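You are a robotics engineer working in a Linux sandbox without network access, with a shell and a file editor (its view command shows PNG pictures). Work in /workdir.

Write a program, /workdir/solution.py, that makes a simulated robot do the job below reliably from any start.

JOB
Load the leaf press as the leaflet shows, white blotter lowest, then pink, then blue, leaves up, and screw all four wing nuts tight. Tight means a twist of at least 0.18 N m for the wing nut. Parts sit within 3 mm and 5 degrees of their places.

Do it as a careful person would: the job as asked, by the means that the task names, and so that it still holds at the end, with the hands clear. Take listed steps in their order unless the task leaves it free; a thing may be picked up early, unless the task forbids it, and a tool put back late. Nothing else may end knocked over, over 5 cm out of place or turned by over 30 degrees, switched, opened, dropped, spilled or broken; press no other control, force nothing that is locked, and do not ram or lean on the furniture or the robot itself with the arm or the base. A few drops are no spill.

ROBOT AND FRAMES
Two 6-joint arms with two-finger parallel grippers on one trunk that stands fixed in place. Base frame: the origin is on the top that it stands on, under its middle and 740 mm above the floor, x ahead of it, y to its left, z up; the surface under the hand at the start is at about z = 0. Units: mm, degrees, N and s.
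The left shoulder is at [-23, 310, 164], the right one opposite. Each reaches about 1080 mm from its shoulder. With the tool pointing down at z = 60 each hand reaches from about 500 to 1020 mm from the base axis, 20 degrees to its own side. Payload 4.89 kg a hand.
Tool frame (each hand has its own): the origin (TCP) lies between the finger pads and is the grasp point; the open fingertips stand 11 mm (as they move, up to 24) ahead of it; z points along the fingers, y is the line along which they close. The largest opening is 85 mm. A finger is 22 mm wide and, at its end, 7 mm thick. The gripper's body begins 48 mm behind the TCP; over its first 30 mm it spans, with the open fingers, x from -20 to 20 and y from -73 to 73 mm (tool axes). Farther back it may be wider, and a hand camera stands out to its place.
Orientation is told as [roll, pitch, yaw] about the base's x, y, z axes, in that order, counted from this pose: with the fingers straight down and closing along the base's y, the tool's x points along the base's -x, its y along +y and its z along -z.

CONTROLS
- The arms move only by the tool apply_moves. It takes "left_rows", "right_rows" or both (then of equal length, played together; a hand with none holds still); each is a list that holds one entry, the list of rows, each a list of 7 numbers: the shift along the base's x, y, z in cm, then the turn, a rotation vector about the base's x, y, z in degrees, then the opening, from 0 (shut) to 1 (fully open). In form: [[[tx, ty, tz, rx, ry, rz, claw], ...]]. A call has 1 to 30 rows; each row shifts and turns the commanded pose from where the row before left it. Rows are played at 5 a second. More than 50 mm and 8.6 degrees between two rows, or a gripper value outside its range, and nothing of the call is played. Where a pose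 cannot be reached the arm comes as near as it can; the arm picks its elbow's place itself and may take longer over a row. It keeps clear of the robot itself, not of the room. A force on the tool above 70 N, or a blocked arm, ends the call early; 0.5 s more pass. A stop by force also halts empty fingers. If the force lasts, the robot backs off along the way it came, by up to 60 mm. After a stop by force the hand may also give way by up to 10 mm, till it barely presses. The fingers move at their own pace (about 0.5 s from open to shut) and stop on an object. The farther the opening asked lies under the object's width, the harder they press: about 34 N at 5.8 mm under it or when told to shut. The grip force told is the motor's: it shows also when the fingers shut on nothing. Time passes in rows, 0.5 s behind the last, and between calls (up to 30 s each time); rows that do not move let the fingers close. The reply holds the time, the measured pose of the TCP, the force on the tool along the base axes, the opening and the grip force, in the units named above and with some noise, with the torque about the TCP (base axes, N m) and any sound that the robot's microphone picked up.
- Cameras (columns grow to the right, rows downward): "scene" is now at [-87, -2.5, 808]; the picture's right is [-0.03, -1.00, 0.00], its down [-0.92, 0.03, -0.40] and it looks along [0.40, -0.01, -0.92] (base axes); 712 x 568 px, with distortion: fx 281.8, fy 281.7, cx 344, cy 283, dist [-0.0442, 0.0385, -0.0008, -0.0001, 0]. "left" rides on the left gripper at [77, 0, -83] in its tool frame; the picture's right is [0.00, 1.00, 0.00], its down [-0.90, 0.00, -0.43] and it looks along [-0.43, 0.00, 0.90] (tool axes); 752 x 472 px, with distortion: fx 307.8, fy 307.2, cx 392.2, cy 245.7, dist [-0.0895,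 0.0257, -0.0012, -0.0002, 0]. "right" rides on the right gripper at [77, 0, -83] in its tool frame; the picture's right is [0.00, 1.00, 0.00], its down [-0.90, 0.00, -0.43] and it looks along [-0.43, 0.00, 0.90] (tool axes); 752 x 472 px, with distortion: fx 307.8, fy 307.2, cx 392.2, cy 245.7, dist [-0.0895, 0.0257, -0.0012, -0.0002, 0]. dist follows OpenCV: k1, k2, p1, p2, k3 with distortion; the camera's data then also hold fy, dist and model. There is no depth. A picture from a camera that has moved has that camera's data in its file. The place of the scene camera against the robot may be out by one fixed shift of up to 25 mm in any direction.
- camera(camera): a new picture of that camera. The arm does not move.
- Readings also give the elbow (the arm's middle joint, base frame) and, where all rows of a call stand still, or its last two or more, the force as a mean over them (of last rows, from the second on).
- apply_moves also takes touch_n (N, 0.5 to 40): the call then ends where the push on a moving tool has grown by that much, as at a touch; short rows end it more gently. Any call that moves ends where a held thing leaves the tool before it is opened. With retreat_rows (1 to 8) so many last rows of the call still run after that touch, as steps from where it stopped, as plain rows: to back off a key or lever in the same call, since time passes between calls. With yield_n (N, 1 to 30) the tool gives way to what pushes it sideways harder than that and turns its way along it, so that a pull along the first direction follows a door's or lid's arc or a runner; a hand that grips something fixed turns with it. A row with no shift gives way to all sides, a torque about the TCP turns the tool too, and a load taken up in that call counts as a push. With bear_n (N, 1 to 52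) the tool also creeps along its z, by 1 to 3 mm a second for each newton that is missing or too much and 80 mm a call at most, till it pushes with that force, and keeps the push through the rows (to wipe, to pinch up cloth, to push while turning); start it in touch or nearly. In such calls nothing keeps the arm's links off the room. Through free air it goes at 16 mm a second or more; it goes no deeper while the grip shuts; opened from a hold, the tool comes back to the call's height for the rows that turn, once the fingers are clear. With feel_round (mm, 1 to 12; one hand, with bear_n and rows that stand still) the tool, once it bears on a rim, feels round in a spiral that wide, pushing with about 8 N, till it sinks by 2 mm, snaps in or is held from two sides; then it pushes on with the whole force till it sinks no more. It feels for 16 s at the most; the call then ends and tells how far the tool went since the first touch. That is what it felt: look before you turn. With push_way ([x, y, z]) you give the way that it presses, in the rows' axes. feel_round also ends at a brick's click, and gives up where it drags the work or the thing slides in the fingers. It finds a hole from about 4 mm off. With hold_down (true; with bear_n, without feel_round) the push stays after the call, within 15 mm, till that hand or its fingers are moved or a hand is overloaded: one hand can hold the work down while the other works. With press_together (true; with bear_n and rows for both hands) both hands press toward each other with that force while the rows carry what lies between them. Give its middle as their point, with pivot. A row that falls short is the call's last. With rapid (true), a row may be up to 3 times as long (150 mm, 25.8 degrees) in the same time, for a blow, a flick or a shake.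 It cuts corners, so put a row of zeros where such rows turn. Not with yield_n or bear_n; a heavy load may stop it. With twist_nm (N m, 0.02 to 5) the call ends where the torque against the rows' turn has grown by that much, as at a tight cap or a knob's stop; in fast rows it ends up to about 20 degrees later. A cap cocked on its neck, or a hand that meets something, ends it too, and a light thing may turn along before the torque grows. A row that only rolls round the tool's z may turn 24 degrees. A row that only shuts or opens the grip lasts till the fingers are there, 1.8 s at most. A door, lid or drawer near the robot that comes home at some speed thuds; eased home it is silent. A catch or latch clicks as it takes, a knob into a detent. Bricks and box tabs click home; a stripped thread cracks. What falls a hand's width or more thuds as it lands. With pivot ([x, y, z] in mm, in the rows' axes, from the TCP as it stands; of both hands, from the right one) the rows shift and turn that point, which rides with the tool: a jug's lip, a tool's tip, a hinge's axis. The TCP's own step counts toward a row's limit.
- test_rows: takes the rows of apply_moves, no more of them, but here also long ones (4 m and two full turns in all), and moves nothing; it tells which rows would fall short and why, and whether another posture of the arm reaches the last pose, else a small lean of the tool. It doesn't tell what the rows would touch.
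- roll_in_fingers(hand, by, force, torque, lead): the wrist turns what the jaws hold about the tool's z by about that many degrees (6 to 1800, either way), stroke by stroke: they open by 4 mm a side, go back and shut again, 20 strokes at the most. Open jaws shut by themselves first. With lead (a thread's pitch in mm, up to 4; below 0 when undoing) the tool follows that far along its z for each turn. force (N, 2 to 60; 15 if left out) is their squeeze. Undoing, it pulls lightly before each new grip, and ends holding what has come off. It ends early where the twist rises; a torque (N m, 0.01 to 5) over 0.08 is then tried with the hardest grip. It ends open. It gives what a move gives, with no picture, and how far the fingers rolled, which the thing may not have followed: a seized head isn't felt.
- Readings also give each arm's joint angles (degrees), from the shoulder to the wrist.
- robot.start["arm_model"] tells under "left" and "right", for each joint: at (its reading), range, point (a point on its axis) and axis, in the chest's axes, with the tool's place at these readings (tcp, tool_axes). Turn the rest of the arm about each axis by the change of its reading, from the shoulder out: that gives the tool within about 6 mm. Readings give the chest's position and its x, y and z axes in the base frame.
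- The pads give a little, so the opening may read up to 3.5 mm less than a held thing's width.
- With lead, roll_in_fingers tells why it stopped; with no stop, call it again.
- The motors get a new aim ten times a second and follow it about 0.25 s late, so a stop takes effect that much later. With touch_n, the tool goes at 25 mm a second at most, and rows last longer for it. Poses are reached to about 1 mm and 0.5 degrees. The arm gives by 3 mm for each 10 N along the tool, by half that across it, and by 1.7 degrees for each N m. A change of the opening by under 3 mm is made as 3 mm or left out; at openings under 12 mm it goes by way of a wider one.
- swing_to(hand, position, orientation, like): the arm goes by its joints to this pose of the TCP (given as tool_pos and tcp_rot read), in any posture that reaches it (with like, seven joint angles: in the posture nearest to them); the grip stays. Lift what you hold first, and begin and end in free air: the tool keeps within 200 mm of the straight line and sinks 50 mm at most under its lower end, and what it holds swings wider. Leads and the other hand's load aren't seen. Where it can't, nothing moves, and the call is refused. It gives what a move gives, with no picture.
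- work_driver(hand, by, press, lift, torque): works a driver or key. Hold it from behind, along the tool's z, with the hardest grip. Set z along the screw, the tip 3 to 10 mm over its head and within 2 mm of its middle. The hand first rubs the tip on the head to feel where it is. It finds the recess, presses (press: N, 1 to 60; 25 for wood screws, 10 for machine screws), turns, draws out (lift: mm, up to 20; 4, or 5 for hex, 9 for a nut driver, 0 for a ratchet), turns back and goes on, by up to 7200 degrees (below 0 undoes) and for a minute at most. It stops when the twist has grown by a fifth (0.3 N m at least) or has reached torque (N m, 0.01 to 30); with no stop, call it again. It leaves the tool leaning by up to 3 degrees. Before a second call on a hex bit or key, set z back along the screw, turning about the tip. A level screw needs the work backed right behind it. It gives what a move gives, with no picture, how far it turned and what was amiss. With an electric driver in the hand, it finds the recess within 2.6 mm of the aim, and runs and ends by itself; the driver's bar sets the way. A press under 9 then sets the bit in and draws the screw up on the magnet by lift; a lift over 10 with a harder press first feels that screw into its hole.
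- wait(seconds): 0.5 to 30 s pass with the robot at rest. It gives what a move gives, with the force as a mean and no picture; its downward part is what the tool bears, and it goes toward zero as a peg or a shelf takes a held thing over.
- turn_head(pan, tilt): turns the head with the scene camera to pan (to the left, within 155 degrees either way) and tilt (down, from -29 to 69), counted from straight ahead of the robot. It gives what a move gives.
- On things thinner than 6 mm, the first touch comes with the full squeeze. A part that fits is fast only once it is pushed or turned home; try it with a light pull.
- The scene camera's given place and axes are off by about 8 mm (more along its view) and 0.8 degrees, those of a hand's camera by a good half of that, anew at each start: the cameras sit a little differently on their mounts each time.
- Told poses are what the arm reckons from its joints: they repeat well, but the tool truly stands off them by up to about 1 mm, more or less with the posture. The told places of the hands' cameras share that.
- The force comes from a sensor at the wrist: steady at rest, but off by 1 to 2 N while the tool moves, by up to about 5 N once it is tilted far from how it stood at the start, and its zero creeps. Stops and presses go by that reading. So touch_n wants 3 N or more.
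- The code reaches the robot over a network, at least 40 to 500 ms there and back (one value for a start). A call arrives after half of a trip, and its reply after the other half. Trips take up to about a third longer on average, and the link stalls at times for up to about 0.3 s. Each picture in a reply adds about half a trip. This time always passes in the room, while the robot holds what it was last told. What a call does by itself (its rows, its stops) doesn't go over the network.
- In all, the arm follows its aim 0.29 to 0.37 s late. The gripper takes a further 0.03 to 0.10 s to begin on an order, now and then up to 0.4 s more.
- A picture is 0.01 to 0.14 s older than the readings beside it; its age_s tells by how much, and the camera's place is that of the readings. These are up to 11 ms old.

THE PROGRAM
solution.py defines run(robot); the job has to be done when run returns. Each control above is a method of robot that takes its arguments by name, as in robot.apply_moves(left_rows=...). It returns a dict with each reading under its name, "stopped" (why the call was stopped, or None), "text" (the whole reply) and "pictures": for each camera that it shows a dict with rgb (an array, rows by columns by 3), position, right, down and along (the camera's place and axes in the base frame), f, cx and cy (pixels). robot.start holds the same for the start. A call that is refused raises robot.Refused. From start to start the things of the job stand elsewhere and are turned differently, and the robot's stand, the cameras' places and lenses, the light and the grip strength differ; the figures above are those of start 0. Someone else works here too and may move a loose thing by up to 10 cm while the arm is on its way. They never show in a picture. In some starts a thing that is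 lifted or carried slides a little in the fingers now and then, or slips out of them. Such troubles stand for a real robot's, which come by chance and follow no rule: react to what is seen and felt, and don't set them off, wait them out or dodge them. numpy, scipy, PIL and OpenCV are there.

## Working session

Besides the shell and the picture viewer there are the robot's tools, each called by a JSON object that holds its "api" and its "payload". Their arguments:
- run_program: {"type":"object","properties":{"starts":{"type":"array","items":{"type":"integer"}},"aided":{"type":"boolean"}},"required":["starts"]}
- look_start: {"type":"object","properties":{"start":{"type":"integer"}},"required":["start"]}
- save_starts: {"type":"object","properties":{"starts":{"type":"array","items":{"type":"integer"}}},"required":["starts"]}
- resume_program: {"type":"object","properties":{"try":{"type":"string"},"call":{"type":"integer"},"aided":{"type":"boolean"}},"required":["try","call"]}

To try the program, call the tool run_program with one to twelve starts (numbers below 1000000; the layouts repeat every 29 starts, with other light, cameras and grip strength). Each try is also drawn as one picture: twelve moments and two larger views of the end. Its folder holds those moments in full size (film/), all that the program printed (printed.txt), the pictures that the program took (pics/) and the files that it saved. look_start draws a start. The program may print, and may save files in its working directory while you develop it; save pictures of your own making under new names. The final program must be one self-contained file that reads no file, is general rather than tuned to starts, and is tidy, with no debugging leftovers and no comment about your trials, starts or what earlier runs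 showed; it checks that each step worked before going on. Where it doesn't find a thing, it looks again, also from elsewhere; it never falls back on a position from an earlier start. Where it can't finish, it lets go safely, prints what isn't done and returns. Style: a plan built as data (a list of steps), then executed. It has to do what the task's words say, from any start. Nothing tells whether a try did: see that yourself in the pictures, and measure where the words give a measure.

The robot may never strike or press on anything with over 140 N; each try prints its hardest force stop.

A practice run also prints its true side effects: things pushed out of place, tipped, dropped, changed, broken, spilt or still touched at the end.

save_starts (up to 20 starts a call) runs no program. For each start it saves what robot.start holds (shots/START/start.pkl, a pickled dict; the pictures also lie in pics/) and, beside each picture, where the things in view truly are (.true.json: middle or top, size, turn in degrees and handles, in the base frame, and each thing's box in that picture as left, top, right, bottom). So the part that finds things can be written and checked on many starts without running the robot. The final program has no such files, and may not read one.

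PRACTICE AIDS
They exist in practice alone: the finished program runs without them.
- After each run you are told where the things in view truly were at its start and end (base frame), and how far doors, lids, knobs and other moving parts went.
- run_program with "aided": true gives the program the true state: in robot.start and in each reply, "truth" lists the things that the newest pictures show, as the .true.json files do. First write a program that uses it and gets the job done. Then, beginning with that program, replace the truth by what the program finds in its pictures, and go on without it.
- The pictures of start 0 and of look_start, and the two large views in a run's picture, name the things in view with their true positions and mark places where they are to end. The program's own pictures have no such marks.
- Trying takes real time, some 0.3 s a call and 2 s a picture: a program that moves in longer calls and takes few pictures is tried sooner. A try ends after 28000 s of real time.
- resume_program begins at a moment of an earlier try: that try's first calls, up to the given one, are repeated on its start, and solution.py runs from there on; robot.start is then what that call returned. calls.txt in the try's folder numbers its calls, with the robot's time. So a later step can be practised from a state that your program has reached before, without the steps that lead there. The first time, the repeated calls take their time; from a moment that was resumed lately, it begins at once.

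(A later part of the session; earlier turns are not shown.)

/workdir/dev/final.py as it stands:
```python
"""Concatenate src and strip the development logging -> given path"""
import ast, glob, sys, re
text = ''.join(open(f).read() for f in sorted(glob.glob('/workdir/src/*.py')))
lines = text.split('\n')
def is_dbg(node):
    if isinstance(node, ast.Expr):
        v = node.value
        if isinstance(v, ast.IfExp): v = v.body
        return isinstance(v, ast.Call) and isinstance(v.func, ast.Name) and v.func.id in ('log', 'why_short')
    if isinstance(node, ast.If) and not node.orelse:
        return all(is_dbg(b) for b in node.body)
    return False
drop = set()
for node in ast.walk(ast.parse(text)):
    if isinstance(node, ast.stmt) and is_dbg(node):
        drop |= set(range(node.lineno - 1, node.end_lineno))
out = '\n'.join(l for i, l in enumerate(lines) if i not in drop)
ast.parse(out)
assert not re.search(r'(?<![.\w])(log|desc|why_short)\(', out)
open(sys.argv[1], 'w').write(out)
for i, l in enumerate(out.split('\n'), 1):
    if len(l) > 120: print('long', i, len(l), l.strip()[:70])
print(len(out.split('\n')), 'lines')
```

```bash
cd /workdir && sed -n 561,1010p /tmp/final.py
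```

```text
# --------------------------------------------------------------------------------- the parts
# A part's frame lies in the middle of its underside, z up; it is gripped along its y.

BASE_TOP, STOP_TOP, STUD_TOP = 14.0, 47.0, 68.0
STUDS = [(50.0, 33.0), (-50.0, -33.0), (50.0, -33.0), (-50.0, 33.0)]
STOP_HOLES = [(86.0, 0.0), (-86.0, 0.0)]
BOARD_TOP, RISER_TOP, HOLDER_TOP = 6.0, 14.0, 20.0
BOSS_TOP, WING_THICKNESS, PITCH = 9.4, 2.7, 1.0     # of a wing nut


@dataclass(frozen=True)
class Colour:
    """A stretch of hues (log red/green, log blue/green) and of log brightness, against the table's."""
    first: tuple
    last: tuple
    spread: float
    light: tuple
    shaded: "Colour" = None

    def likeness(self, tint):
        first, along = np.array(self.first), np.subtract(self.last, self.first)
        offset = tint[..., :2] - first
        offset -= np.clip(offset @ along / (along @ along), 0, 1)[..., None] * along
        offset[..., 1] /= np.hypot(1, 0.03 * np.exp(-tint[..., 1] - tint[..., 2]) / self.spread)   # dim blue is unsure
        off_light = tint[..., 2] - np.clip(tint[..., 2], *self.light)
        likeness = 1 / (1 + ((offset ** 2).sum(-1) / self.spread ** 2 + (off_light / 0.2) ** 2) ** 2)
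        return likeness if self.shaded is None else np.maximum(likeness, self.shaded.likeness(tint))


PINE = Colour((0.12, -0.14), (0.21, -0.33), 0.055, (-0.45, 1.2))
KRAFT = Colour((0.24, -0.26), (0.30, -0.38), 0.06, (-0.6, 0.7))
WALNUT = Colour((0.17, -0.05), (0.42, -0.36), 0.075, (-2.0, -0.2),
                shaded=Colour((0.25, -0.3), (0.35, -0.45), 0.08, (-2.0, -1.0)))
BRASS = Colour((0.15, -0.52), (0.32, -1.5), 0.2, (-1.8, 1.2))
WHITE = Colour((0.0, 0.0), (0.05, -0.03), 0.07, (0.1, 1.3))
PINK = Colour((0.24, 0.08), (0.36, 0.02), 0.09, (-0.4, 1.0))
BLUE = Colour((-0.18, 0.16), (-0.26, 0.24), 0.08, (0.0, 1.0))
GREEN = Colour((-0.28, -0.22), (-0.48, -0.38), 0.10, (-1.2, 0.4))
STEEL = Colour((-0.04, -0.02), (0.10, 0.10), 0.10, (-0.5, 1.3),
               shaded=Colour((-0.05, -0.15), (0.10, 0.10), 0.10, (-1.6, -0.5)))
FELT = Colour((-0.14, 0.13), (-0.20, 0.26), 0.08, (-1.5, -0.1))
TABLE = Colour((-0.04, -0.04), (0.02, 0.03), 0.07, (-0.8, 0.3))


def circle(radius, z, count=24, middle=(0, 0)):
    angles = np.arange(count) * 2 * np.pi / count
    return np.stack([middle[0] + radius * np.cos(angles), middle[1] + radius * np.sin(angles),
                     np.full(count, float(z))], 1)


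def corners(size):
    return np.array(list(itertools.product((-0.5, 0.5), (-0.5, 0.5), (0, 1)))) * size


def rim(length, width, z, spacing):
    """Edge samples (point, outward direction, whether the part's colour lies inside) of a rectangle."""
    samples = []
    for out, side, across, along in ((X, Y, length, width), (Y, X, width, length)):
        count = int(np.clip(along / spacing, 10, 36))
        for sign, place in itertools.product((-1, 1), np.linspace(2 - along / 2, along / 2 - 2, count)):
            samples.append([*(sign * across / 2 * out + place * side + z * Z), *(sign * out), 1])
    return samples


def ring(radius, z, middle=(0, 0), hole=False, count=14, coloured=1):
    """Edge samples of a disc or of a hole."""
    return [[*point, *((-1 if hole else 1) * out), coloured]
            for point, out in zip(circle(radius, z, count, middle), circle(1, 0, count))]


@dataclass(frozen=True)
class Grip:
    """A way to pinch a part: at a point of it, along one of its axes."""
    point: tuple
    width: float
    dip: float              # how far under the point the fingertips should reach
    least: float            # and how far they must
    axis: tuple = (0, 1, 0)
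    cost: float = 0.0
    level: bool = False     # the fingers close on a level line, however the part is turned
    slants: tuple = (0, 0.4)    # between which the sine of the axis's slope must lie
    spare: float = 11.0     # how much wider the fingers are as they come
    corners: bool = False   # down on the floor, only the corners of leaning pads get a hold
    rough: bool = False     # it only serves to bring a stray part to a clear spot


@dataclass(eq=False)
class Kind:
    """A sort of part: its size, its looks, the ways in which it can lie and be gripped."""
    name: str
    size: tuple
    colour: Colour
    grips: list = field(default_factory=list)
    edges: list = field(default_factory=list)       # samples on its top; without them its outline is used
    marks: list = field(default_factory=list)       # samples on its top that add to its outline
    pieces: list = None                             # convex pieces, as corner points
    rests: list = None                              # attitude on a level support, and period of its yaw
    support: float = RISER_TOP                      # the height on which it is laid out
    wobble: float = 1.0                             # how far off its attitude it tends to lie
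    drop: float = 3.0                               # how far over its seat it may be let go
    pinch: float = 5.0                              # how far under its width the fingers are told to go
    rims: tuple = (STUD_TOP,)                       # the heights on which it may catch on its way to its seat
    slack: float = 3.0                              # how far over its seat it may seem to be when it is there
    rocks: float = 0.0                              # the tilt from which it rocks upright by itself
    open_below: bool = False                        # its outline has no lower end
    sunk: float = 0.0                               # how much of it may be hidden while it stands
    wall: float = 0.0                               # how deep a wall under its top's edges looks like the top
    snug: bool = False                              # it fits its seat so closely that it may need a nudge
    play: tuple = (0.4, 1.5, 1.0)                   # by how much it tends to turn as the fingers close
    least_fit: float = 0.45                         # how well it must fit a picture in the hand for that to count

    def __post_init__(self):
        self.edges, self.marks = (np.array(samples, float).reshape(-1, 7) for samples in (self.edges, self.marks))
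        self.pieces = self.pieces or [corners(self.size)]
        self.rests = self.rests or [(np.eye(4), 180)]
        self.middle = shift(z=self.size[2] / 2)
        self.round = self.rests[0][1] == 0
        self.large = self.size[0] > 50

    def points(self):
        return np.concatenate(self.pieces)

    def bearings(self):
        """Closely spaced points on which it may rest."""
        if not self.large:
            return self.points()
        x, y = (np.linspace(-side / 2, side / 2, int(side / 5) + 2) for side in self.size[:2])
        return np.array(list(itertools.product(x, y, [0])))

    def lodgings(self, levels):
        """How it may be found (rest, height): as it is laid out, or in any rest on one of the levels."""
        rests = range(len(self.rests))
        laid_out = {(rest, self.support) for rest in rests[:1 if self.sunk else None]}
        return sorted(laid_out | set(itertools.product(rests, levels)))

    def stagings(self, pose):
        """The attitudes in which it can be set down, from this pose.  Let go half raised, it rocks into its rest."""
        attitudes = [attitude for attitude, _ in self.rests[1 if self.sunk else 0:2]]
        if self.large:
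            roll = np.degrees(np.arctan2(pose[2, 1], pose[2, 2]))
            spin = X * (roll if abs(roll) < 36 else 52 * np.sign(roll))
        else:
            spin = -Y * np.sign(pose[2, 0]) * np.clip(tilt_of(pose) - 76, 0, self.rocks)
        edge = np.sign(np.cross(spin, Z)) * self.size / 2
        return [attitudes[0] @ shift(*edge) @ turn(spin) @ shift(*-edge), *attitudes[1:]]

    def settled(self, pose):
        """How it comes to lie when it is let go in this pose."""
        if tilt_of(pose) > 60:
            return pose
        lowest = min(self.points(), key=lambda point: apply(pose, point)[2])
        return flat(*apply(pose, lowest), yaw_of(pose)) @ shift(*-lowest[:2])

    def variants(self, pose):
        """Poses that are easily taken for this one: a nut on its side may have rolled on one wing or tipped on both."""
        if not self.rocks or tilt_of(pose) < 45:
            return [pose]
        heading = flat(*(pose @ self.middle)[:3, 3], np.degrees(np.arctan2(pose[1, 2], pose[0, 2])))
        return [pose] + [heading @ turn(Y * tip) @ turn(Z * roll) @ inverse(self.middle)
                         for tip, roll in ((90, 0), (90, 18), (90, -18), (119, 0))]

    def look(self, pose):
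        """The kind as it shows in this pose, unless it is held."""
        if len(self.edges) and tilt_of(pose) > 10:
            return replace(self, edges=[])
        if not self.sunk or tilt_of(pose) > 45:
            return self
        above = [np.maximum(piece, (-np.inf, -np.inf, self.sunk)) for piece in self.pieces]
        return replace(self, pieces=above, open_below=True)


def face_grips(places, edge, thickness, dip):
    """Grips on the faces of a flat part that stands on one of its long sides."""
    return [Grip((x, y, thickness / 2), thickness, dip, 1.0, (0, 0, 1), 60 + abs(x), True, (0, 0.84), 24.0, rough=True)
            for x in places for y in (edge, -edge)]


def sheet(name, thickness, colour):
    dip, places = max(thickness / 2 + 1.5, 8 - thickness / 2), (0, 28, -28, 58, -58)
    grips = [Grip((x, 0, thickness / 2), 58.0, dip, 0.3, cost=2 * abs(x)) for x in places]
    grips += [replace(grip, cost=grip.cost / 2, level=True, slants=(0.04, 0.62), rough=True) for grip in grips]
    return Kind(name, (161.0, 58.0, thickness), colour, grips + face_grips(places, 22, thickness, 6),
                rim(161.0, 58.0, thickness, 4), pinch=3.0, drop=8.0, rims=(STUD_TOP, STOP_TOP))


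def on_side(angle, middle, height):
    """The attitude of a part that has fallen over towards x, with its middle at a height."""
    return shift(z=height) @ turn(angle * Y) @ shift(z=-middle)


def drum(*rings):
    return np.concatenate([circle(radius, z) for radius, z in rings])


def wing(sign):
    outline = [(5.0, 2.3), (11.1, 4.1), (16.0, 10.2), (16.0, 16.2), (12.9, 18.3), (8.6, 16.4), (5.0, 9.7)]
    return np.array([(x, sign * y, z) for y, z in outline for x in (-WING_THICKNESS / 2, WING_THICKNESS / 2)])


BASE = Kind("press base", (204.0, 104.0, BASE_TOP), PINE, support=0.0, wobble=0.3, edges=(
    rim(204.0, 103.4, BASE_TOP, 5)
    + [s for hole in STOP_HOLES for s in ring(4.47, BASE_TOP, hole, hole=True)]
    + [s for stud in STUDS for s in ring(1.95, STUD_TOP + 0.3, stud, count=10, coloured=0)]))
WHITE_BLOTTER = sheet("white blotter", 3.0, WHITE)
PINK_BLOTTER = sheet("pink blotter", 3.0, PINK)
BLUE_BLOTTER = sheet("blue blotter", 3.0, BLUE)
CARD = sheet("drying card", 4.0, KRAFT)
PLATE = sheet("pressing plate", 9.0, GREEN)
BATTEN = Kind("clamp batten", (92.0, 22.0, 12.0), WALNUT,
              [Grip((x, 0, 6.0), 22.0, 4.5, -1.5, cost=2 * abs(x)) for x in (0, 26, -26)]
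              + face_grips((0, 26, -26), 6, 12.0, 4),
              rim(91.6, 21.6, 12.0, 3) + [s for x in (-33, 33) for s in ring(3.9, 12.0, (x, 0), hole=True)],
              support=BOARD_TOP / 2, wobble=6.0)
WASHER = Kind("washer", (18.0, 18.0, 2.0), STEEL, [Grip((0, 0, 1.0), 18.0, 5.0, -1.0, level=True, corners=True)],
              ring(9.05, 2.0, count=40) + ring(3.25, 2.0, hole=True, count=18),
              marks=ring(3.25, 2.0, hole=True, count=18), pieces=[drum((9, 0), (9, 2))],
              rests=[(np.eye(4), 0)], drop=6.0, snug=True, play=(5.0, 0.2, 1.0))
STOP = Kind("end stop", (8.0, 8.0, 44.0), WALNUT,
            [Grip((0, 0, z), 8.0, 8.0, 1.5, cost=35 - z, level=True, rough=z < 35) for z in (35, 22, 9)],
            support=7.0, wobble=2.0, drop=0.0, sunk=14.0, rims=(BASE_TOP,), slack=5.0, snug=True, least_fit=0.88,
            pieces=[drum((3, 0), (4, 1), (4, 43), (3, 44))], rests=[(np.eye(4), 0), (on_side(90, 22, 4), 180)])
NUT = Kind("wing nut", (13.0, 32.0, 18.2), BRASS,
           [Grip((0, 0, 13.2), 32.0, 6.0, 0.0, level=True),
            Grip((0, 0, 8.7), 17.4, 5.0, -0.2, axis=(0, 0, 1), cost=25)],
           support=BOARD_TOP / 2, wobble=8.0, slack=2.5, rocks=28.0, play=(0.4, 1.5, 6.0),
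           marks=ring(2.9, BOSS_TOP, hole=True, count=24),
           pieces=[drum((6.7, 0), (5.35, BOSS_TOP)), wing(1), wing(-1)],
           rests=[(np.eye(4), 180), (on_side(90, 9.1, 6.5), 360), (on_side(119, 9.1, 5.9), 360)])

# ------------------------------------------------------------------------------------ vision

EDGE_NOISE = 0.35       # pixels
FAINT_EDGE = 3.0        # grey levels in half a pixel
GLARE = 235             # the level from which on shining brass shows no colour


def finger_boxes(opening):
    """Tool-frame boxes (middle pose, size) of the fingers, their links and the palm, a little oversize."""
    tip, side = tip_reach(opening), opening / 2
    return [(shift(0, sign * (side + y), tip - back), size) for sign in (-1, 1) for y, back, size in (
        (3.7, 19, (24, 9.5, 40)), (10, 27, (18, 12, 42)), (17, 66, (42, 36, 52)))] + [(shift(z=-64), (42, 90, 34))]


def blocked(origin, points, boxes):
    """Which of the points are hidden from the origin behind one of the boxes."""
    rays = (points - origin).reshape(-1, 3).T
    hidden = np.zeros(rays.shape[1], bool)
    for middle, size in boxes:
        start, half = (origin - middle[:3, 3]) @ middle[:3, :3], np.array(size) / 2
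        slowness = 1 / (middle[:3, :3].T @ rays + 1e-9)
        a, b = (-half - start)[:, None] * slowness, (half - start)[:, None] * slowness
        enter, leave = np.minimum(a, b).max(0), np.maximum(a, b).min(0)
        hidden |= (enter < leave) & (enter < 1) & (leave > 0)
    return hidden.reshape(points.shape[:-1])


class Picture:
    """A picture with its camera's place.  A hand's picture also knows the tool's pose."""

    def __init__(self, shot, arm=None):
        self.rgb = np.float32(shot["rgb"])
        self.told = np.eye(4)
        self.told[:3] = np.stack([shot[key] for key in ("right", "down", "along", "position")], 1)
        self.focus = np.array([shot["f"], shot.get("fy", shot["f"])])
        self.centre = np.array([shot["cx"], shot["cy"]]) - 0.5
        self.lens = np.array(shot.get("dist", np.zeros(5)), float)
        self.arm = arm
        self.tool = None if arm is None else arm.pose.copy()
        self.screens = [] if arm is None else [(arm.pose @ m, size) for m, size in finger_boxes(arm.opening)]
        self.grey = self.table_colour()

    @property
    def pose(self):
        return self.told if self.arm is None else self.told @ self.arm.eye

    def behind(self, boxes):
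        """The same picture, with what these boxes hide left out."""
        picture = copy.copy(self)
        picture.screens = self.screens + boxes
        return picture

    def aim(self):
        """The point of the table in the picture's middle."""
        return self.pose[:3, 3] - self.pose[:3, 2] * self.pose[2, 3] / self.pose[2, 2]

    def raised(self, pose, height):
        """A pose moved along its line of sight till it is that much higher."""
        ray = self.pose[:3, 3] - pose[:3, 3]
        return shift(*ray * height / ray[2]) @ pose

    def project(self, points, pose=None):
        pose = self.pose if pose is None else pose
        local = (points - pose[:3, 3]) @ pose[:3, :3]
        depth = np.maximum(local[..., 2], 1.0)
        x, y = local[..., 0] / depth, local[..., 1] / depth
        k1, k2, p1, p2, _ = self.lens
        square = np.minimum(x * x + y * y, 4.0)
        radial = 1 + square * (k1 + k2 * square)
        return self.centre + self.focus * np.stack([x * radial + 2 * p1 * x * y + p2 * (square + 2 * x * x),
                                                    y * radial + p1 * (square + 2 * y * y) + 2 * p2 * x * y], -1)

    def shows(self, points):
        pixels = self.project(points)
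        inside = ((pixels > 5) & (pixels < np.array(self.rgb.shape[1::-1]) - 6)).all(-1)
        return inside & ~blocked(self.pose[:3, 3], points, self.screens)

    def colours(self, pixels):
        pixels = np.float32(pixels)
        return cv2.remap(self.rgb, pixels[..., 0], pixels[..., 1], cv2.INTER_LINEAR, borderMode=cv2.BORDER_REPLICATE)

    @staticmethod
    def raw_tint(colours):
        red, green, blue = np.moveaxis(np.log(np.maximum(colours, 0) + 4), -1, 0)
        return np.stack([red - green, blue - green, green], -1)

    def tint(self, colours):
        return self.raw_tint(colours) - self.grey

    def table_colour(self):
        """The tint of the bare table, which shows the camera's colour cast and exposure."""
        points = plane_grid((270, 0), (280, 800), 8.0, 0.0)
        tints = self.raw_tint(self.colours(self.project(points)))[self.shows(points)]
        known = getattr(self.arm, "grey", None)
        grey = np.array([-0.07, -0.11, np.log(120)]) if known is None else known.copy()
        for reach in (0.12, 0.08, 0.06, 0.05) if known is None else (0.05,):
            near = tints[(np.linalg.norm(tints[:, :2] - grey[:2], axis=1) < reach) & (tints[:, 2] > np.log(45))]
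            if len(near) > 60:
                grey[2] = np.percentile(near[:, 2], 60)
                grey[:2] = np.median(near[:, :2], 0) if known is None else grey[:2]
        return grey

    def plan_view(self, colour, points):
        """How much each point of a grid has a colour, and whether it can be seen."""
        seen = self.shows(points)
        return np.float32(colour.likeness(self.tint(self.colours(self.project(points)))) * seen), np.float32(seen)


def plane_grid(middle, reach, step, z):
    """Level points, with x along the columns and y along the rows."""
    x, y = (m + step * np.arange(-int(r / step), int(r / step) + 1) for m, r in zip(middle, np.broadcast_to(reach, 2)))
    return np.stack([*np.meshgrid(x, y), np.full((len(y), len(x)), float(z))], -1)


# -- searching by colour and shape

def stencil(kind, pose, eye, z, cells):
    """Masks of a part and of its surroundings, as a view from the eye casts them on the level z."""
    step, half, band = np.linalg.norm(kind.size) / cells, int(0.7 * cells), cells // 18
    body = np.zeros((2 * half + 1,) * 2, np.uint8)
    middle = (pose @ kind.middle)[:2, 3]
    for piece in kind.pieces:
        points = apply(pose, piece[piece[:, 2] == kind.size[2]] if len(kind.edges) else piece)
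        cast = eye + (points - eye) * ((z - eye[2]) / (points[:, 2:] - eye[2]))
        hull = cv2.convexHull(np.int32(((cast[:, :2] - middle) / step + half) * 16 + 0.5))
        cv2.fillConvexPoly(body, hull, 1, shift=4)
    kernel = np.ones((2 * band + 1,) * 2, np.uint8)
    around = cv2.dilate(body, kernel) - body
    if min(kind.size[:2]) > 40:
        body -= cv2.erode(body, kernel)         # leaves cover a blotter's middle
    return np.float32(body / body.sum()), np.float32(around / around.sum())


def match(picture, kind, attitude, place, yaws, cells, slack):
    """The best (score, yaw, place) of a part near a place, on a grid of so many cells to its length."""
    step = np.linalg.norm(kind.size) / cells
    like, seen = picture.plan_view(kind.colour, plane_grid(place[:2], (int(0.7 * cells) + slack + 0.5) * step,
                                                           step, place[2]))
    trials = []
    for yaw in yaws:
        masks = stencil(kind, flat(place[0], place[1], 0, yaw) @ attitude, picture.pose[:3, 3], place[2], cells)
        body, around = (cv2.matchTemplate(like, mask, cv2.TM_CCORR) for mask in masks)
        if not seen.all():
            body /= np.maximum(cv2.matchTemplate(seen, masks[0], cv2.TM_CCORR), 0.7)
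            around /= np.maximum(cv2.matchTemplate(seen, masks[1], cv2.TM_CCORR), 0.3)
        _, score, _, at = cv2.minMaxLoc(body - 0.7 * around)
        trials.append((score, yaw, place + np.array([at[0] - slack, at[1] - slack, 0]) * step))
    return max(trials, key=lambda trial: trial[0])


def peaks_of(scores, grid, spacing, least, most):
    """The highest peaks (score, point) of scores on a grid, before the leaflet."""
    peaks = np.argwhere((scores == ndimage.maximum_filter(scores, int(spacing) | 1)) & (scores > least)
                        & (grid[..., 0] < LEAFLET_FOOT - 10))
    return sorted(((scores[tuple(at)], grid[tuple(at)]) for at in peaks), key=lambda peak: -peak[0])[:most]


def edge_directions(colours):
    """The direction across the edges in an image, as complex numbers of twice its angle; faint edges count less."""
    light = cv2.GaussianBlur(np.log(colours.mean(-1) + 20), (0, 0), 0.7)
    slope = cv2.Sobel(light, cv2.CV_32F, 1, 0) + 1j * cv2.Sobel(light, cv2.CV_32F, 0, 1)
    return slope ** 2 / (np.abs(slope) ** 2 + 0.15 ** 2)


def spot_washers(picture, middle, reach, support):
    """Washers have the table's colour, so they are found by their two round edges."""
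    step = 0.9
    grid = plane_grid(middle[:2], reach, step, support + WASHER.size[2])
    direction = edge_directions(picture.colours(picture.project(grid))) * picture.shows(grid)
    offsets = plane_grid((0, 0), 12, step, 0) @ (1, 1j, 0)
    rings = [np.exp(-(np.abs(offsets) - radius) ** 2 / 0.8) for radius in (9.0, 3.25)]
    radial = np.exp(2j * np.angle(offsets)) * (0.7 * rings[0] / rings[0].sum() + 0.3 * rings[1] / rings[1].sum())
    scores = sum(cv2.filter2D(np.float32(part(direction)), -1, np.float32(part(radial))) for part in (np.real, np.imag))
    return [(score, shift(x, y, support)) for score, (x, y, _) in peaks_of(scores, grid, 20, 0.3, 10)]


def spot(picture, kind, middle, reach, rest, support):
    """Rough poses (score, pose) of parts of one kind in a picture, within reach of a place."""
    if kind is WASHER:
        return spot_washers(picture, middle, reach, support)
    attitude, period = kind.rests[rest]
    attitude = shift(z=support) @ attitude
    kind = kind.look(attitude)
    z = apply(attitude, kind.edges[:1, :3] if len(kind.edges) else kind.points())[:, 2].mean()
    width = min(max(kind.size[1], 10), 60)
    step = max(width / 10, 1.5)
    grid = plane_grid(middle[:2], reach, step, z)
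    blurred = cv2.GaussianBlur(picture.plan_view(kind.colour, grid)[0], (0, 0), 0.35 * width / step)
    blurred -= 0.7 * cv2.GaussianBlur(blurred, (0, 0), 0.9 * width / step)
    found = []
    for _, place in peaks_of(blurred, grid, 1.2 * width / step, 0.09, 10 if period else 30):
        score, yaw, place = match(picture, kind, attitude, place, range(0, period or 1, 12), 36, 15)
        if score > 0.2:
            yaws = yaw + np.arange(-6, 7, 2) if period else [0]
            score, yaw, place = match(picture, kind, attitude, place, yaws, 72, 5)
        if score > 0.25:
            found.append((score, flat(place[0], place[1], 0, yaw) @ attitude))
    return apart(kind, found)


def breed(judge, middle, reach, steps, chance):
    """A random search for the best (score, pose), by ever smaller steps from places and angles within a reach.

    judge: gives the scores of many poses, from their axes and places and from how coarse the search still is.
    """
    states = chance.uniform(-1, 1, (3000, 6)) * reach + (*middle, 0, 0, 0)
    for spread in np.geomspace(0.25, 0.01, 14):
        scores = judge(Rotation.from_euler("xyz", states[:, 3:], degrees=True).as_matrix(), states[:, :3], spread)
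        best = states[np.argsort(-scores)[:30]]
        states = np.vstack([best, chance.normal(best.repeat(15, 0), spread * np.array(steps))])
    x, y, z, roll, tip, yaw = best[0]
    return scores.max(), flat(x, y, z, yaw) @ turn(Y * tip) @ turn(X * roll)


def spot_askew(pictures, kind, middle, known):
    """Rough poses of a large part that may lean on anything, by its colour in several pictures.

    known: the corners of other things of that colour.
    """
    samples = np.array(rim(*kind.size[:2], kind.size[2] / 2, 12))
    points = np.concatenate([samples[:, :3] + out * samples[:, 3:6] for out in (-4, 4 + kind.size[2] / 2)])
```

```bash
cd /workdir && sed -n 1011,1385p /tmp/final.py
```

```text
    weights = np.repeat((1, -0.7), len(samples)) / len(samples) / len(pictures)
    likes = [np.float32(kind.colour.likeness(picture.tint(picture.rgb))) for picture in pictures]
    for (picture, like), outline in itertools.product(zip(pictures, likes), known):
        if picture.shows(outline).any():
            cv2.fillConvexPoly(like, cv2.convexHull(np.int32(picture.project(outline))), 0.1)

    def judge(axes, origins, spread):
        places = points @ axes.transpose(0, 2, 1) + origins[:, None]
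        scores = 0.02 * np.minimum(places[:, :len(samples), 2].min(1), 0)
        for picture, like in zip(pictures, likes):
            blurred = cv2.GaussianBlur(like, (0, 0), 0.5 + 20 * spread)
            scores += cv2.remap(blurred, np.float32(picture.project(places)), None, cv2.INTER_LINEAR) @ weights
        return scores
    chance = np.random.default_rng(0)
    found = (breed(judge, (*middle[:2], 35), (110, 110, 35, 90, 35, 90), (60, 60, 60, 90, 50, 50), chance)
             for _ in range(4))
    return (pose for score, pose in found if score > 0.25)


def spot_tilted_washers(pictures, middle, known):
    """Rough poses of washers that may lean on anything near a place, by their round edges in several pictures.

    known: the places of other washers.
    """
    rings = np.stack([circle(radius, 0, 16) for radius in (9.0, 3.25)])
    fields = [edge_directions(picture.rgb) for picture in pictures]
    fields = [np.float32(np.dstack([direction.real, direction.imag])) for direction in fields]

    def judge(axes, origins, spread):
        places = rings.reshape(-1, 3) @ axes.transpose(0, 2, 1) + origins[:, None]
        scores = []
        for picture, directions in zip(pictures, fields):
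            pixels = picture.project(places)
            found = cv2.remap(cv2.GaussianBlur(directions, (0, 0), 0.3 + 4 * spread), np.float32(pixels), None,
                              cv2.INTER_LINEAR).reshape(-1, 2, 16, 2) @ (1, -1j)
            outlines = pixels.reshape(-1, 2, 16, 2) @ (1, 1j)
            across = -np.exp(2j * np.angle(np.roll(outlines, 1, 2) - np.roll(outlines, -1, 2)))
            breadth = np.abs((unit(picture.pose[:3, 3] - origins) * axes[:, :, 2]).sum(1))
            scores.append((found * across).real.mean(2) @ (0.7, 0.3) * np.clip(3 * breadth - 0.4, 0, 1))
        return (np.mean(scores, 0) + np.min(scores, 0)) / 2 + 0.05 * np.minimum(places[..., 2].min(1), 0)
    chance = np.random.default_rng(0)
    spots = [entry for picture in pictures for entry in spot_washers(picture, middle, 120, 10)]
    seeds = [pose[:3, 3] for _, pose in apart(WASHER, spots)]
    for seed in [middle, *(seed for seed in seeds if all(np.linalg.norm(seed - other) > 12 for other in known))][:7]:
        score, pose = breed(judge, seed + 3 * Z, (9, 9, 9, 0, 70, 180), (6, 6, 8, 0, 60, 80), chance)
        if score > 0.5:
            yield pose @ inverse(WASHER.middle)


def apart(kind, found):
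    """The best of scored poses (score, pose, ...) that do not stand for one and the same part."""
    kept = []
    for entry in sorted(found, key=lambda entry: -entry[0]):
        if not any(overlap(kind, entry[1], kind, other[1]) for other in kept):
            kept.append(entry)
    return kept


def overlap(kind, pose, other_kind, other_pose):
    """Whether, seen from above, a part's middle lies so near another part that both cannot be there."""
    middle, other = pose @ kind.middle, other_pose @ other_kind.middle
    point = np.append(middle[:2, 3], other[2, 3])
    return box_distance(point, [(other, other_kind.size)]) < min(max(min(kind.size[:2]) / 2 - 1, 6), 12)


# -- fitting a part to the edges in pictures

def expected_edges(picture, kind, pose):
    """Part-frame points on edges that the picture should show, their normals in it, and their flags."""
    if len(kind.edges):
        return drawn_edges(picture, kind.edges, pose, kind.wall)
    outline = outline_edges(picture, kind, pose)
    if len(kind.marks) and unit(picture.pose[:3, 3] - pose[:3, 3]) @ pose[:3, 2] > 0.65:
        return [np.concatenate(pair) for pair in zip(outline, drawn_edges(picture, kind.marks, pose))]
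    return outline


def drawn_edges(picture, samples, pose, wall=0.0):
    points, outward = samples[:, :3], samples[:, 3:6]
    facing = (outward * (apply(inverse(pose), picture.pose[:3, 3]) - points)).sum(1) > 0
    points = points - np.outer(facing, wall * Z)
    pixels, beside, outside = (picture.project(apply(pose, points + 0.1 * step))
                               for step in (0, np.cross(Z, outward), outward))
    normals = unit(beside - pixels)[:, ::-1] * (1, -1)
    return points, normals * np.sign(((outside - pixels) * normals).sum(1))[:, None], samples[:, 6]


def outline_edges(picture, kind, pose):
    hulls, samples = [], []
    for owner, piece in enumerate(kind.pieces):
        pixels = picture.project(apply(pose, piece))
        order = cv2.convexHull(np.float32(pixels), returnPoints=False)[:, 0]
        a, b = pixels[order], pixels[np.roll(order, -1)]
        normals = unit(b - a)[:, ::-1] * (1, -1)
        hulls.append((a, normals))
        ends = np.concatenate([[0], np.cumsum(np.linalg.norm(b - a, axis=1))])
        places = np.linspace(0, ends[-1], max(16, int(ends[-1] / 2.2)), endpoint=False)
        side = np.searchsorted(ends, places, "right") - 1
        share = ((places - ends[side]) / np.diff(ends)[side])[:, None]
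        points = piece[order[side]] * (1 - share) + piece[np.roll(order, -1)[side]] * share
        samples.append(np.column_stack([points, normals[side], np.full(len(side), owner)]))
    samples = np.concatenate(samples)
    pixels = picture.project(apply(pose, samples[:, :3]))
    free = samples[:, 2] > (kind.sunk + 4 if kind.open_below else -1)
    for owner, (a, normals) in enumerate(hulls):
        free &= (samples[:, 5] == owner) | (((pixels[:, None] - a) * normals).sum(-1).max(1) > 0.7)
    return samples[free, :3], samples[free, 3:5], np.full(free.sum(), 2)


@dataclass
class Sighting:
    """Where points of a part were found in a picture, each across its edge."""
    picture: Picture
    points: np.ndarray
    pixels: np.ndarray
    normals: np.ndarray
    coloured: np.ndarray
    weights: np.ndarray     # faint edges count less
    sought: int
    total: int

    def misses(self, pose, camera=None):
        return ((self.picture.project(apply(pose, self.points), camera) - self.pixels) * self.normals).sum(1)


def sight(picture, kind, pose, reach):
    """Search across each expected edge, up to so many pixels away, for the real one."""
    points, normals, flags = expected_edges(picture, kind, pose)
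    total = len(points)
    usable = picture.shows(apply(pose, points)) & ((flags > 0) | (reach < 3))
    points, normals, flags = points[usable], normals[usable], flags[usable]
    pixels = picture.project(apply(pose, points))
    if len(points) == 0:
        return Sighting(picture, points, pixels, normals, flags, flags, 0, total)
    offsets = np.arange(-reach - 2.5, reach + 2.6, 0.5)
    line = pixels[:, None] + offsets[:, None] * normals[:, None]
    sideways = (normals[:, ::-1] * (1, -1))[:, None]
    profile = sum(picture.colours(line + k * sideways) for k in (-0.8, 0, 0.8)) / 3
    light = (profile @ (0.3, 0.59, 0.11))[..., None]
    slope = np.linalg.norm(ndimage.gaussian_filter1d(light + 0.6 * (profile - light), 1.3, axis=1, order=1), axis=-1)
    like = kind.colour.likeness(picture.tint(profile))
    before, here, after = slope[:, 3:-5], slope[:, 4:-4], slope[:, 5:-3]
    inner, outer, offsets = like[:, :-8], like[:, 8:], offsets[4:-4]
    if kind is NUT:
        inner = np.maximum(inner, profile[:, :-8, :2].min(-1) > GLARE)
    contrast = here / (light[:, 4:-4, 0] + 25)
    score = (np.sqrt(np.minimum(contrast, 0.25)) * np.exp(-0.5 * (offsets / (0.8 * reach)) ** 2)
             * np.where(flags[:, None] > 0, 0.25 + inner, 1)
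             * (1 - np.where(flags[:, None] > 1, 0.8, 0.3 * flags[:, None]) * outer))
    score *= (here >= before) & (here > after) & (contrast > 0.012)
    at = np.arange(len(points)), score.argmax(1)
    between_steps = 0.25 * (before - after)[at] / np.minimum((before - 2 * here + after)[at], -1e-6)
    found = score[at] > 0
    pixels = pixels + (offsets[at[1]] + between_steps)[:, None] * normals
    columns = points, pixels, normals, np.where(flags > 0, inner[at], 1), here[at] / np.hypot(here[at], FAINT_EDGE)
    return Sighting(picture, *(column[found] for column in columns), len(points), total)


def robust_solve(misses, step, spread, scale, rounds=3):
    """Gauss-Newton on a step that makes the misses small; spread is its prior, scale a tolerable miss."""
    for _ in range(rounds):
        now = misses(step)
        slopes = np.stack([misses(step + 0.01 * axis) - now for axis in np.eye(len(step))], 1) / 0.01
        weights = 1 / (1 + (now / scale) ** 2) ** 2 / max(scale, 2 * EDGE_NOISE) ** 2
        prior = np.diag(1 / np.square(spread))
        step = step - np.linalg.solve((slopes.T * weights) @ slopes + prior, (slopes.T * weights) @ now + prior @ step)
    return step


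@dataclass
class Fit:
    pose: np.ndarray
    quality: float          # the share of the sought edges that lie where they should
    shown: float            # the share of the part's edges that could be sought
    colour: float           # how far the part has its kind's colour along them
    sightings: list
    step: np.ndarray        # from the pose with which it began

    def trust(self, shown=0.7):
        return self.quality * min(1, self.shown / shown) * min(1, self.colour / 0.55)


def fit(pictures, kind, pose, spread, axes=None, reaches=(6, 4, 2.5, 2), guess=(0, 0, 0, 0, 0, 0)):
    """Refine a part's pose.

    spread: how far it may be off, along and about axes at the part's middle.  guess: where the search begins.
    """
    frame = (np.eye(4) if axes is None else axes).copy()
    frame[:3, 3] = (pose @ kind.middle)[:3, 3]
    local = inverse(frame) @ pose
    step = np.array(guess, float)
    pose = frame @ nudge(step) @ local
    for reach in reaches:
        sightings = [sight(picture, kind, pose, reach) for picture in pictures]

        def misses(trial):
            moved = frame @ nudge(trial) @ local
            return np.concatenate([s.misses(moved) * s.weights for s in sightings])
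        step = robust_solve(misses, step, spread, max(reach / 3, 0.7))
        pose = frame @ nudge(step) @ local
    close = [np.abs(s.misses(pose)) < 0.9 for s in sightings]
    return Fit(pose, min(c.sum() / max(s.sought, 1) for c, s in zip(close, sightings)),
               max(s.sought / max(s.total, 1) for s in sightings),
               min(s.coloured[c].mean() if c.any() else 0 for c, s in zip(close, sightings)), sightings, step)


def detect(picture, kind, middle, reach, levels=()):
    """Fits (trust, pose, fit) of the parts of one kind that a picture shows near a place."""
    found = []
    for rest, support in kind.lodgings(levels):
        for score, pose in spot(picture, kind, middle, reach, rest, support):
            wobble = kind.wobble
            result = fit([picture], kind.look(pose), pose, (4, 4, 5, wobble, wobble, 6))
            found.append((result.trust() * min(1, score / 0.35), result.pose, result))
    return sorted((entry for entry in found if entry[0] > 0.3), key=lambda entry: -entry[0])

# ---------------------------------------------------------------- what is known of the table

@dataclass(eq=False)
class Part:
    kind: Kind
    pose: np.ndarray        # in the base frame; in the tool's while a hand holds it
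    width: float = 0.0      # between the fingers that hold it
    origin: object = None   # the tool's pose when it took the part
    strayed: bool = False   # it no longer lies as it was laid out
    sighted: bool = False   # its pose in the hand rests on a clear view of it

    def outline(self):
        return apply(self.pose, np.concatenate([corners(np.multiply(self.kind.size, (share, 1, 1)))
                                                for share in (1, 0.5, 0)]))

    def moved(self, frame):
        return Part(self.kind, frame @ self.pose)

    def middle(self):
        return (self.pose @ self.kind.middle)[:3, 3]

    def box(self, margin=0.0):
        return self.pose @ self.kind.middle, np.add(self.kind.size, 2 * margin)

    def stands(self):
        """Boxes round the ribs, pin or holder on which the part is laid out."""
        x, y = self.pose[:2, 3]
        if self.kind is STOP:
            return [(shift(x, y, HOLDER_TOP / 2), (50, 50, HOLDER_TOP))]
        places = [] if self.kind.support != RISER_TOP else (-48, 48) if self.kind.large else (0,)
        size = (11, 41, RISER_TOP) if self.kind.large else (9, 9, RISER_TOP)
        return [(flat(x, y, RISER_TOP / 2 - 1, yaw_of(self.pose)) @ shift(x=place), size) for place in places]


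class Bench:
    """The parts that were found, those that are built in, and a map of the table under them."""
    CELL = 3.0

    def __init__(self):
        self.press = None
        self.loose = []
        self.built = []         # their poses are in the press's frame
        self.stands = []
        self.limits = (-60, -900), (LEAFLET_FOOT, 900)      # between which a part can have strayed
        self.missed = {}        # where a part of a kind was last seen before it went missing
        self.cells = plane_grid((250, 0), (330, 870), self.CELL, BOARD_TOP / 2)
        self.sums = np.full((3, *self.cells.shape[:2]), 1e-6)      # felt, bare table, weight
        self.boards = np.zeros(self.cells.shape[:2])

    def stack(self, without=None):
        return [part.moved(self.press.pose) for part in self.built if part is not without]

    def built_at(self, kind, place):
        return next((part for part in self.built
                     if part.kind is kind and np.linalg.norm(part.pose[:2, 3] - place) < 5), None)

    def of_kind(self, kind):
        return [part for part in self.loose if part.kind is kind]

    def at_hand(self, kind):
        """The loose parts of a kind: first the strays, then the nearest to the press."""
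        return sorted(self.of_kind(kind), key=lambda part: (not part.strayed, gap(part.pose, self.press.pose)[0]))

    def count(self, kind):
        return sum(part.kind is kind for part in self.loose + self.built)

    def lose(self, part):
        """Strike off a part that is not where it was."""
        self.loose = [other for other in self.loose if other is not part]
        self.missed[part.kind] = part.middle() * (1, 1, 0) + (0, 0, 10)

    def boxes(self, without=None):
        """Everything that a hand has to keep clear of."""
        return ([part.box(1.0) for part in self.loose if part is not without] + self.stands
                + [part.box() for part in [self.press, *self.stack(without)]]
                + [(self.press.pose @ shift(x, y, STUD_TOP / 2), (6, 6, STUD_TOP)) for x, y in STUDS])

    def levels(self, place, reach):
        """The heights on which something dropped near a place may have come to lie."""
        levels = [BOARD_TOP / 2]
        for middle, size in self.boxes():
            top = middle[2, 3] + size[2] / 2
            if min(size[:2]) > 20 and box_distance(place, [(middle, size)]) < reach and top > min(levels) + 6:
                levels += [top] if all(abs(top - level) > 6 for level in levels) else []
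        return levels

    def admits(self, part):
        """Whether a part that seems to be seen can be there; only one that has strayed may lie on others."""
        solid = [self.press, *self.stack()]
        for other in self.loose + solid:
            if overlap(part.kind, part.pose, other.kind, other.pose):
                distance, degrees = gap(part.pose, nearest_half_turn(other.pose, part.pose))
                distinct = other.kind.large and (distance > 12 or degrees > 10)
                if not part.strayed or other.kind is part.kind and not distinct:
                    return False
        core = apply(part.pose @ part.kind.middle, corners(np.maximum(np.subtract(part.kind.size, 8), 0) * (1, 1, 0)))
        covers = [(middle, size - (6, 6, 0)) for middle, size in (other.box() for other in solid if other.kind.large)]
        buried = (self.floor(core, covers) - core[:, 2]).max() > 6
        within = np.all((self.limits[0] < part.middle()[:2]) & (part.middle()[:2] < self.limits[1]))
        return not part.strayed or within and abs(self.hover(part)) < 11 and not buried

    def hover(self, part):
        """How far a part seems to be over the floor or the stand that it is most likely to rest on."""
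        points, support = apply(part.pose, part.kind.bearings()), part.kind.support
        lowest = points[:, 2].min()
        below = [box for box in self.boxes() if box[0][2, 3] < lowest]
        over_floor = (points[:, 2] - self.floor(points, below)).min()
        return min(over_floor, lowest - support, key=abs) if support > BOARD_TOP else over_floor

    def chart(self, picture):
        """Add what a picture shows of the felt boards and of the bare table; near views count most."""
        weight = picture.shows(self.cells) * (300 / np.linalg.norm(self.cells - picture.pose[:3, 3], axis=-1)) ** 6
        tints = picture.tint(picture.colours(picture.project(self.cells)))
        self.sums += weight * np.stack([FELT.likeness(tints), TABLE.likeness(tints), np.ones_like(weight)])
        felt = ndimage.binary_opening(self.sums[0] > np.maximum(self.sums[1], 0.25 * self.sums[2]), np.ones((2, 2)))
        felt &= np.linalg.norm(self.cells, axis=-1) > 75
        patches, count = ndimage.label(ndimage.binary_dilation(felt, iterations=3))
        boards = np.zeros(felt.shape, np.uint8)
        for patch in range(1, count + 1):
            cells = np.argwhere(felt & (patches == patch))[:, ::-1]
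            if len(cells) > 400:
                cv2.fillConvexPoly(boards, cv2.convexHull(np.int32(cells)), 1)
        self.boards = BOARD_TOP * boards

    def cell(self, points):
        """The row and the column of the map at each point."""
        cell = np.rint((points[..., 1::-1] - self.cells[0, 0, 1::-1]) / self.CELL).astype(int)
        return tuple(np.moveaxis(np.clip(cell, 0, np.array(self.boards.shape) - 1), -1, 0))

    def floor(self, points, boxes):
        """The height of whatever lies under each point."""
        heights = self.boards[self.cell(points)]
        for middle, size in boxes:
            if np.abs(middle[:2, 3] - points[0, :2]).max() < max(size) + 100:
                level = np.column_stack([points[:, :2], np.full(len(points), middle[2, 3])])
                under = np.all(np.abs((level - middle[:3, 3]) @ middle[:3, :3]) < np.add(size, 1.0) / 2, axis=1)
                heights[under] = np.maximum(heights[under], middle[2, 3] + np.abs(middle[2, :3]) @ size / 2)
        return heights

    def clear_spots(self, kind, near, without=None):
        """For some bare spots of the table, the nearest to a point first, the level poses with room for a part."""
        boxes = self.boxes(without)
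        sideways = [middle[1, 3] for middle, _ in boxes]
        x, y = self.cells[..., 0], self.cells[..., 1]
        bare = ndimage.median_filter(self.sums[1] / self.sums[2], 3) > 0.35
        bare &= (x > 60) & (x < LEAFLET_FOOT - 30) & (y > min(sideways) - 40) & (y < max(sideways) + 40)
        bare &= box_distance(self.cells, [(shift(z=BOARD_TOP / 2 - m[2, 3]) @ m, size) for m, size in boxes]) > 5
        radius = (kind.size[1] if kind.large else max(kind.size)) / 2 + 22
        room = ndimage.distance_transform_edt(bare & (self.boards == 0)) * self.CELL - radius
        places, yaws = self.cells[room > 0][::3] * (1, 1, 0), np.arange(0, 360, 30)
        ends = circle((kind.size[0] - kind.size[1]) / 2 * kind.large, 0, len(yaws))
        rooms = np.minimum(*(room[self.cell(places[:, None] + sign * ends)] for sign in (1, -1)))
        spots = []
        for index in np.argsort(np.linalg.norm(places - near, axis=1) - 4 * np.clip(rooms, 0, 20).mean(1)):
            if rooms[index].max() > 0 and all(np.linalg.norm(places[index] - other[0][:3, 3]) > 70 for other in spots):
                spots.append([flat(*places[index], yaw) for yaw in yaws[rooms[index] > 0]])
        return spots[:6]

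# ------------------------------------------------------------------------ choosing the grasps
```

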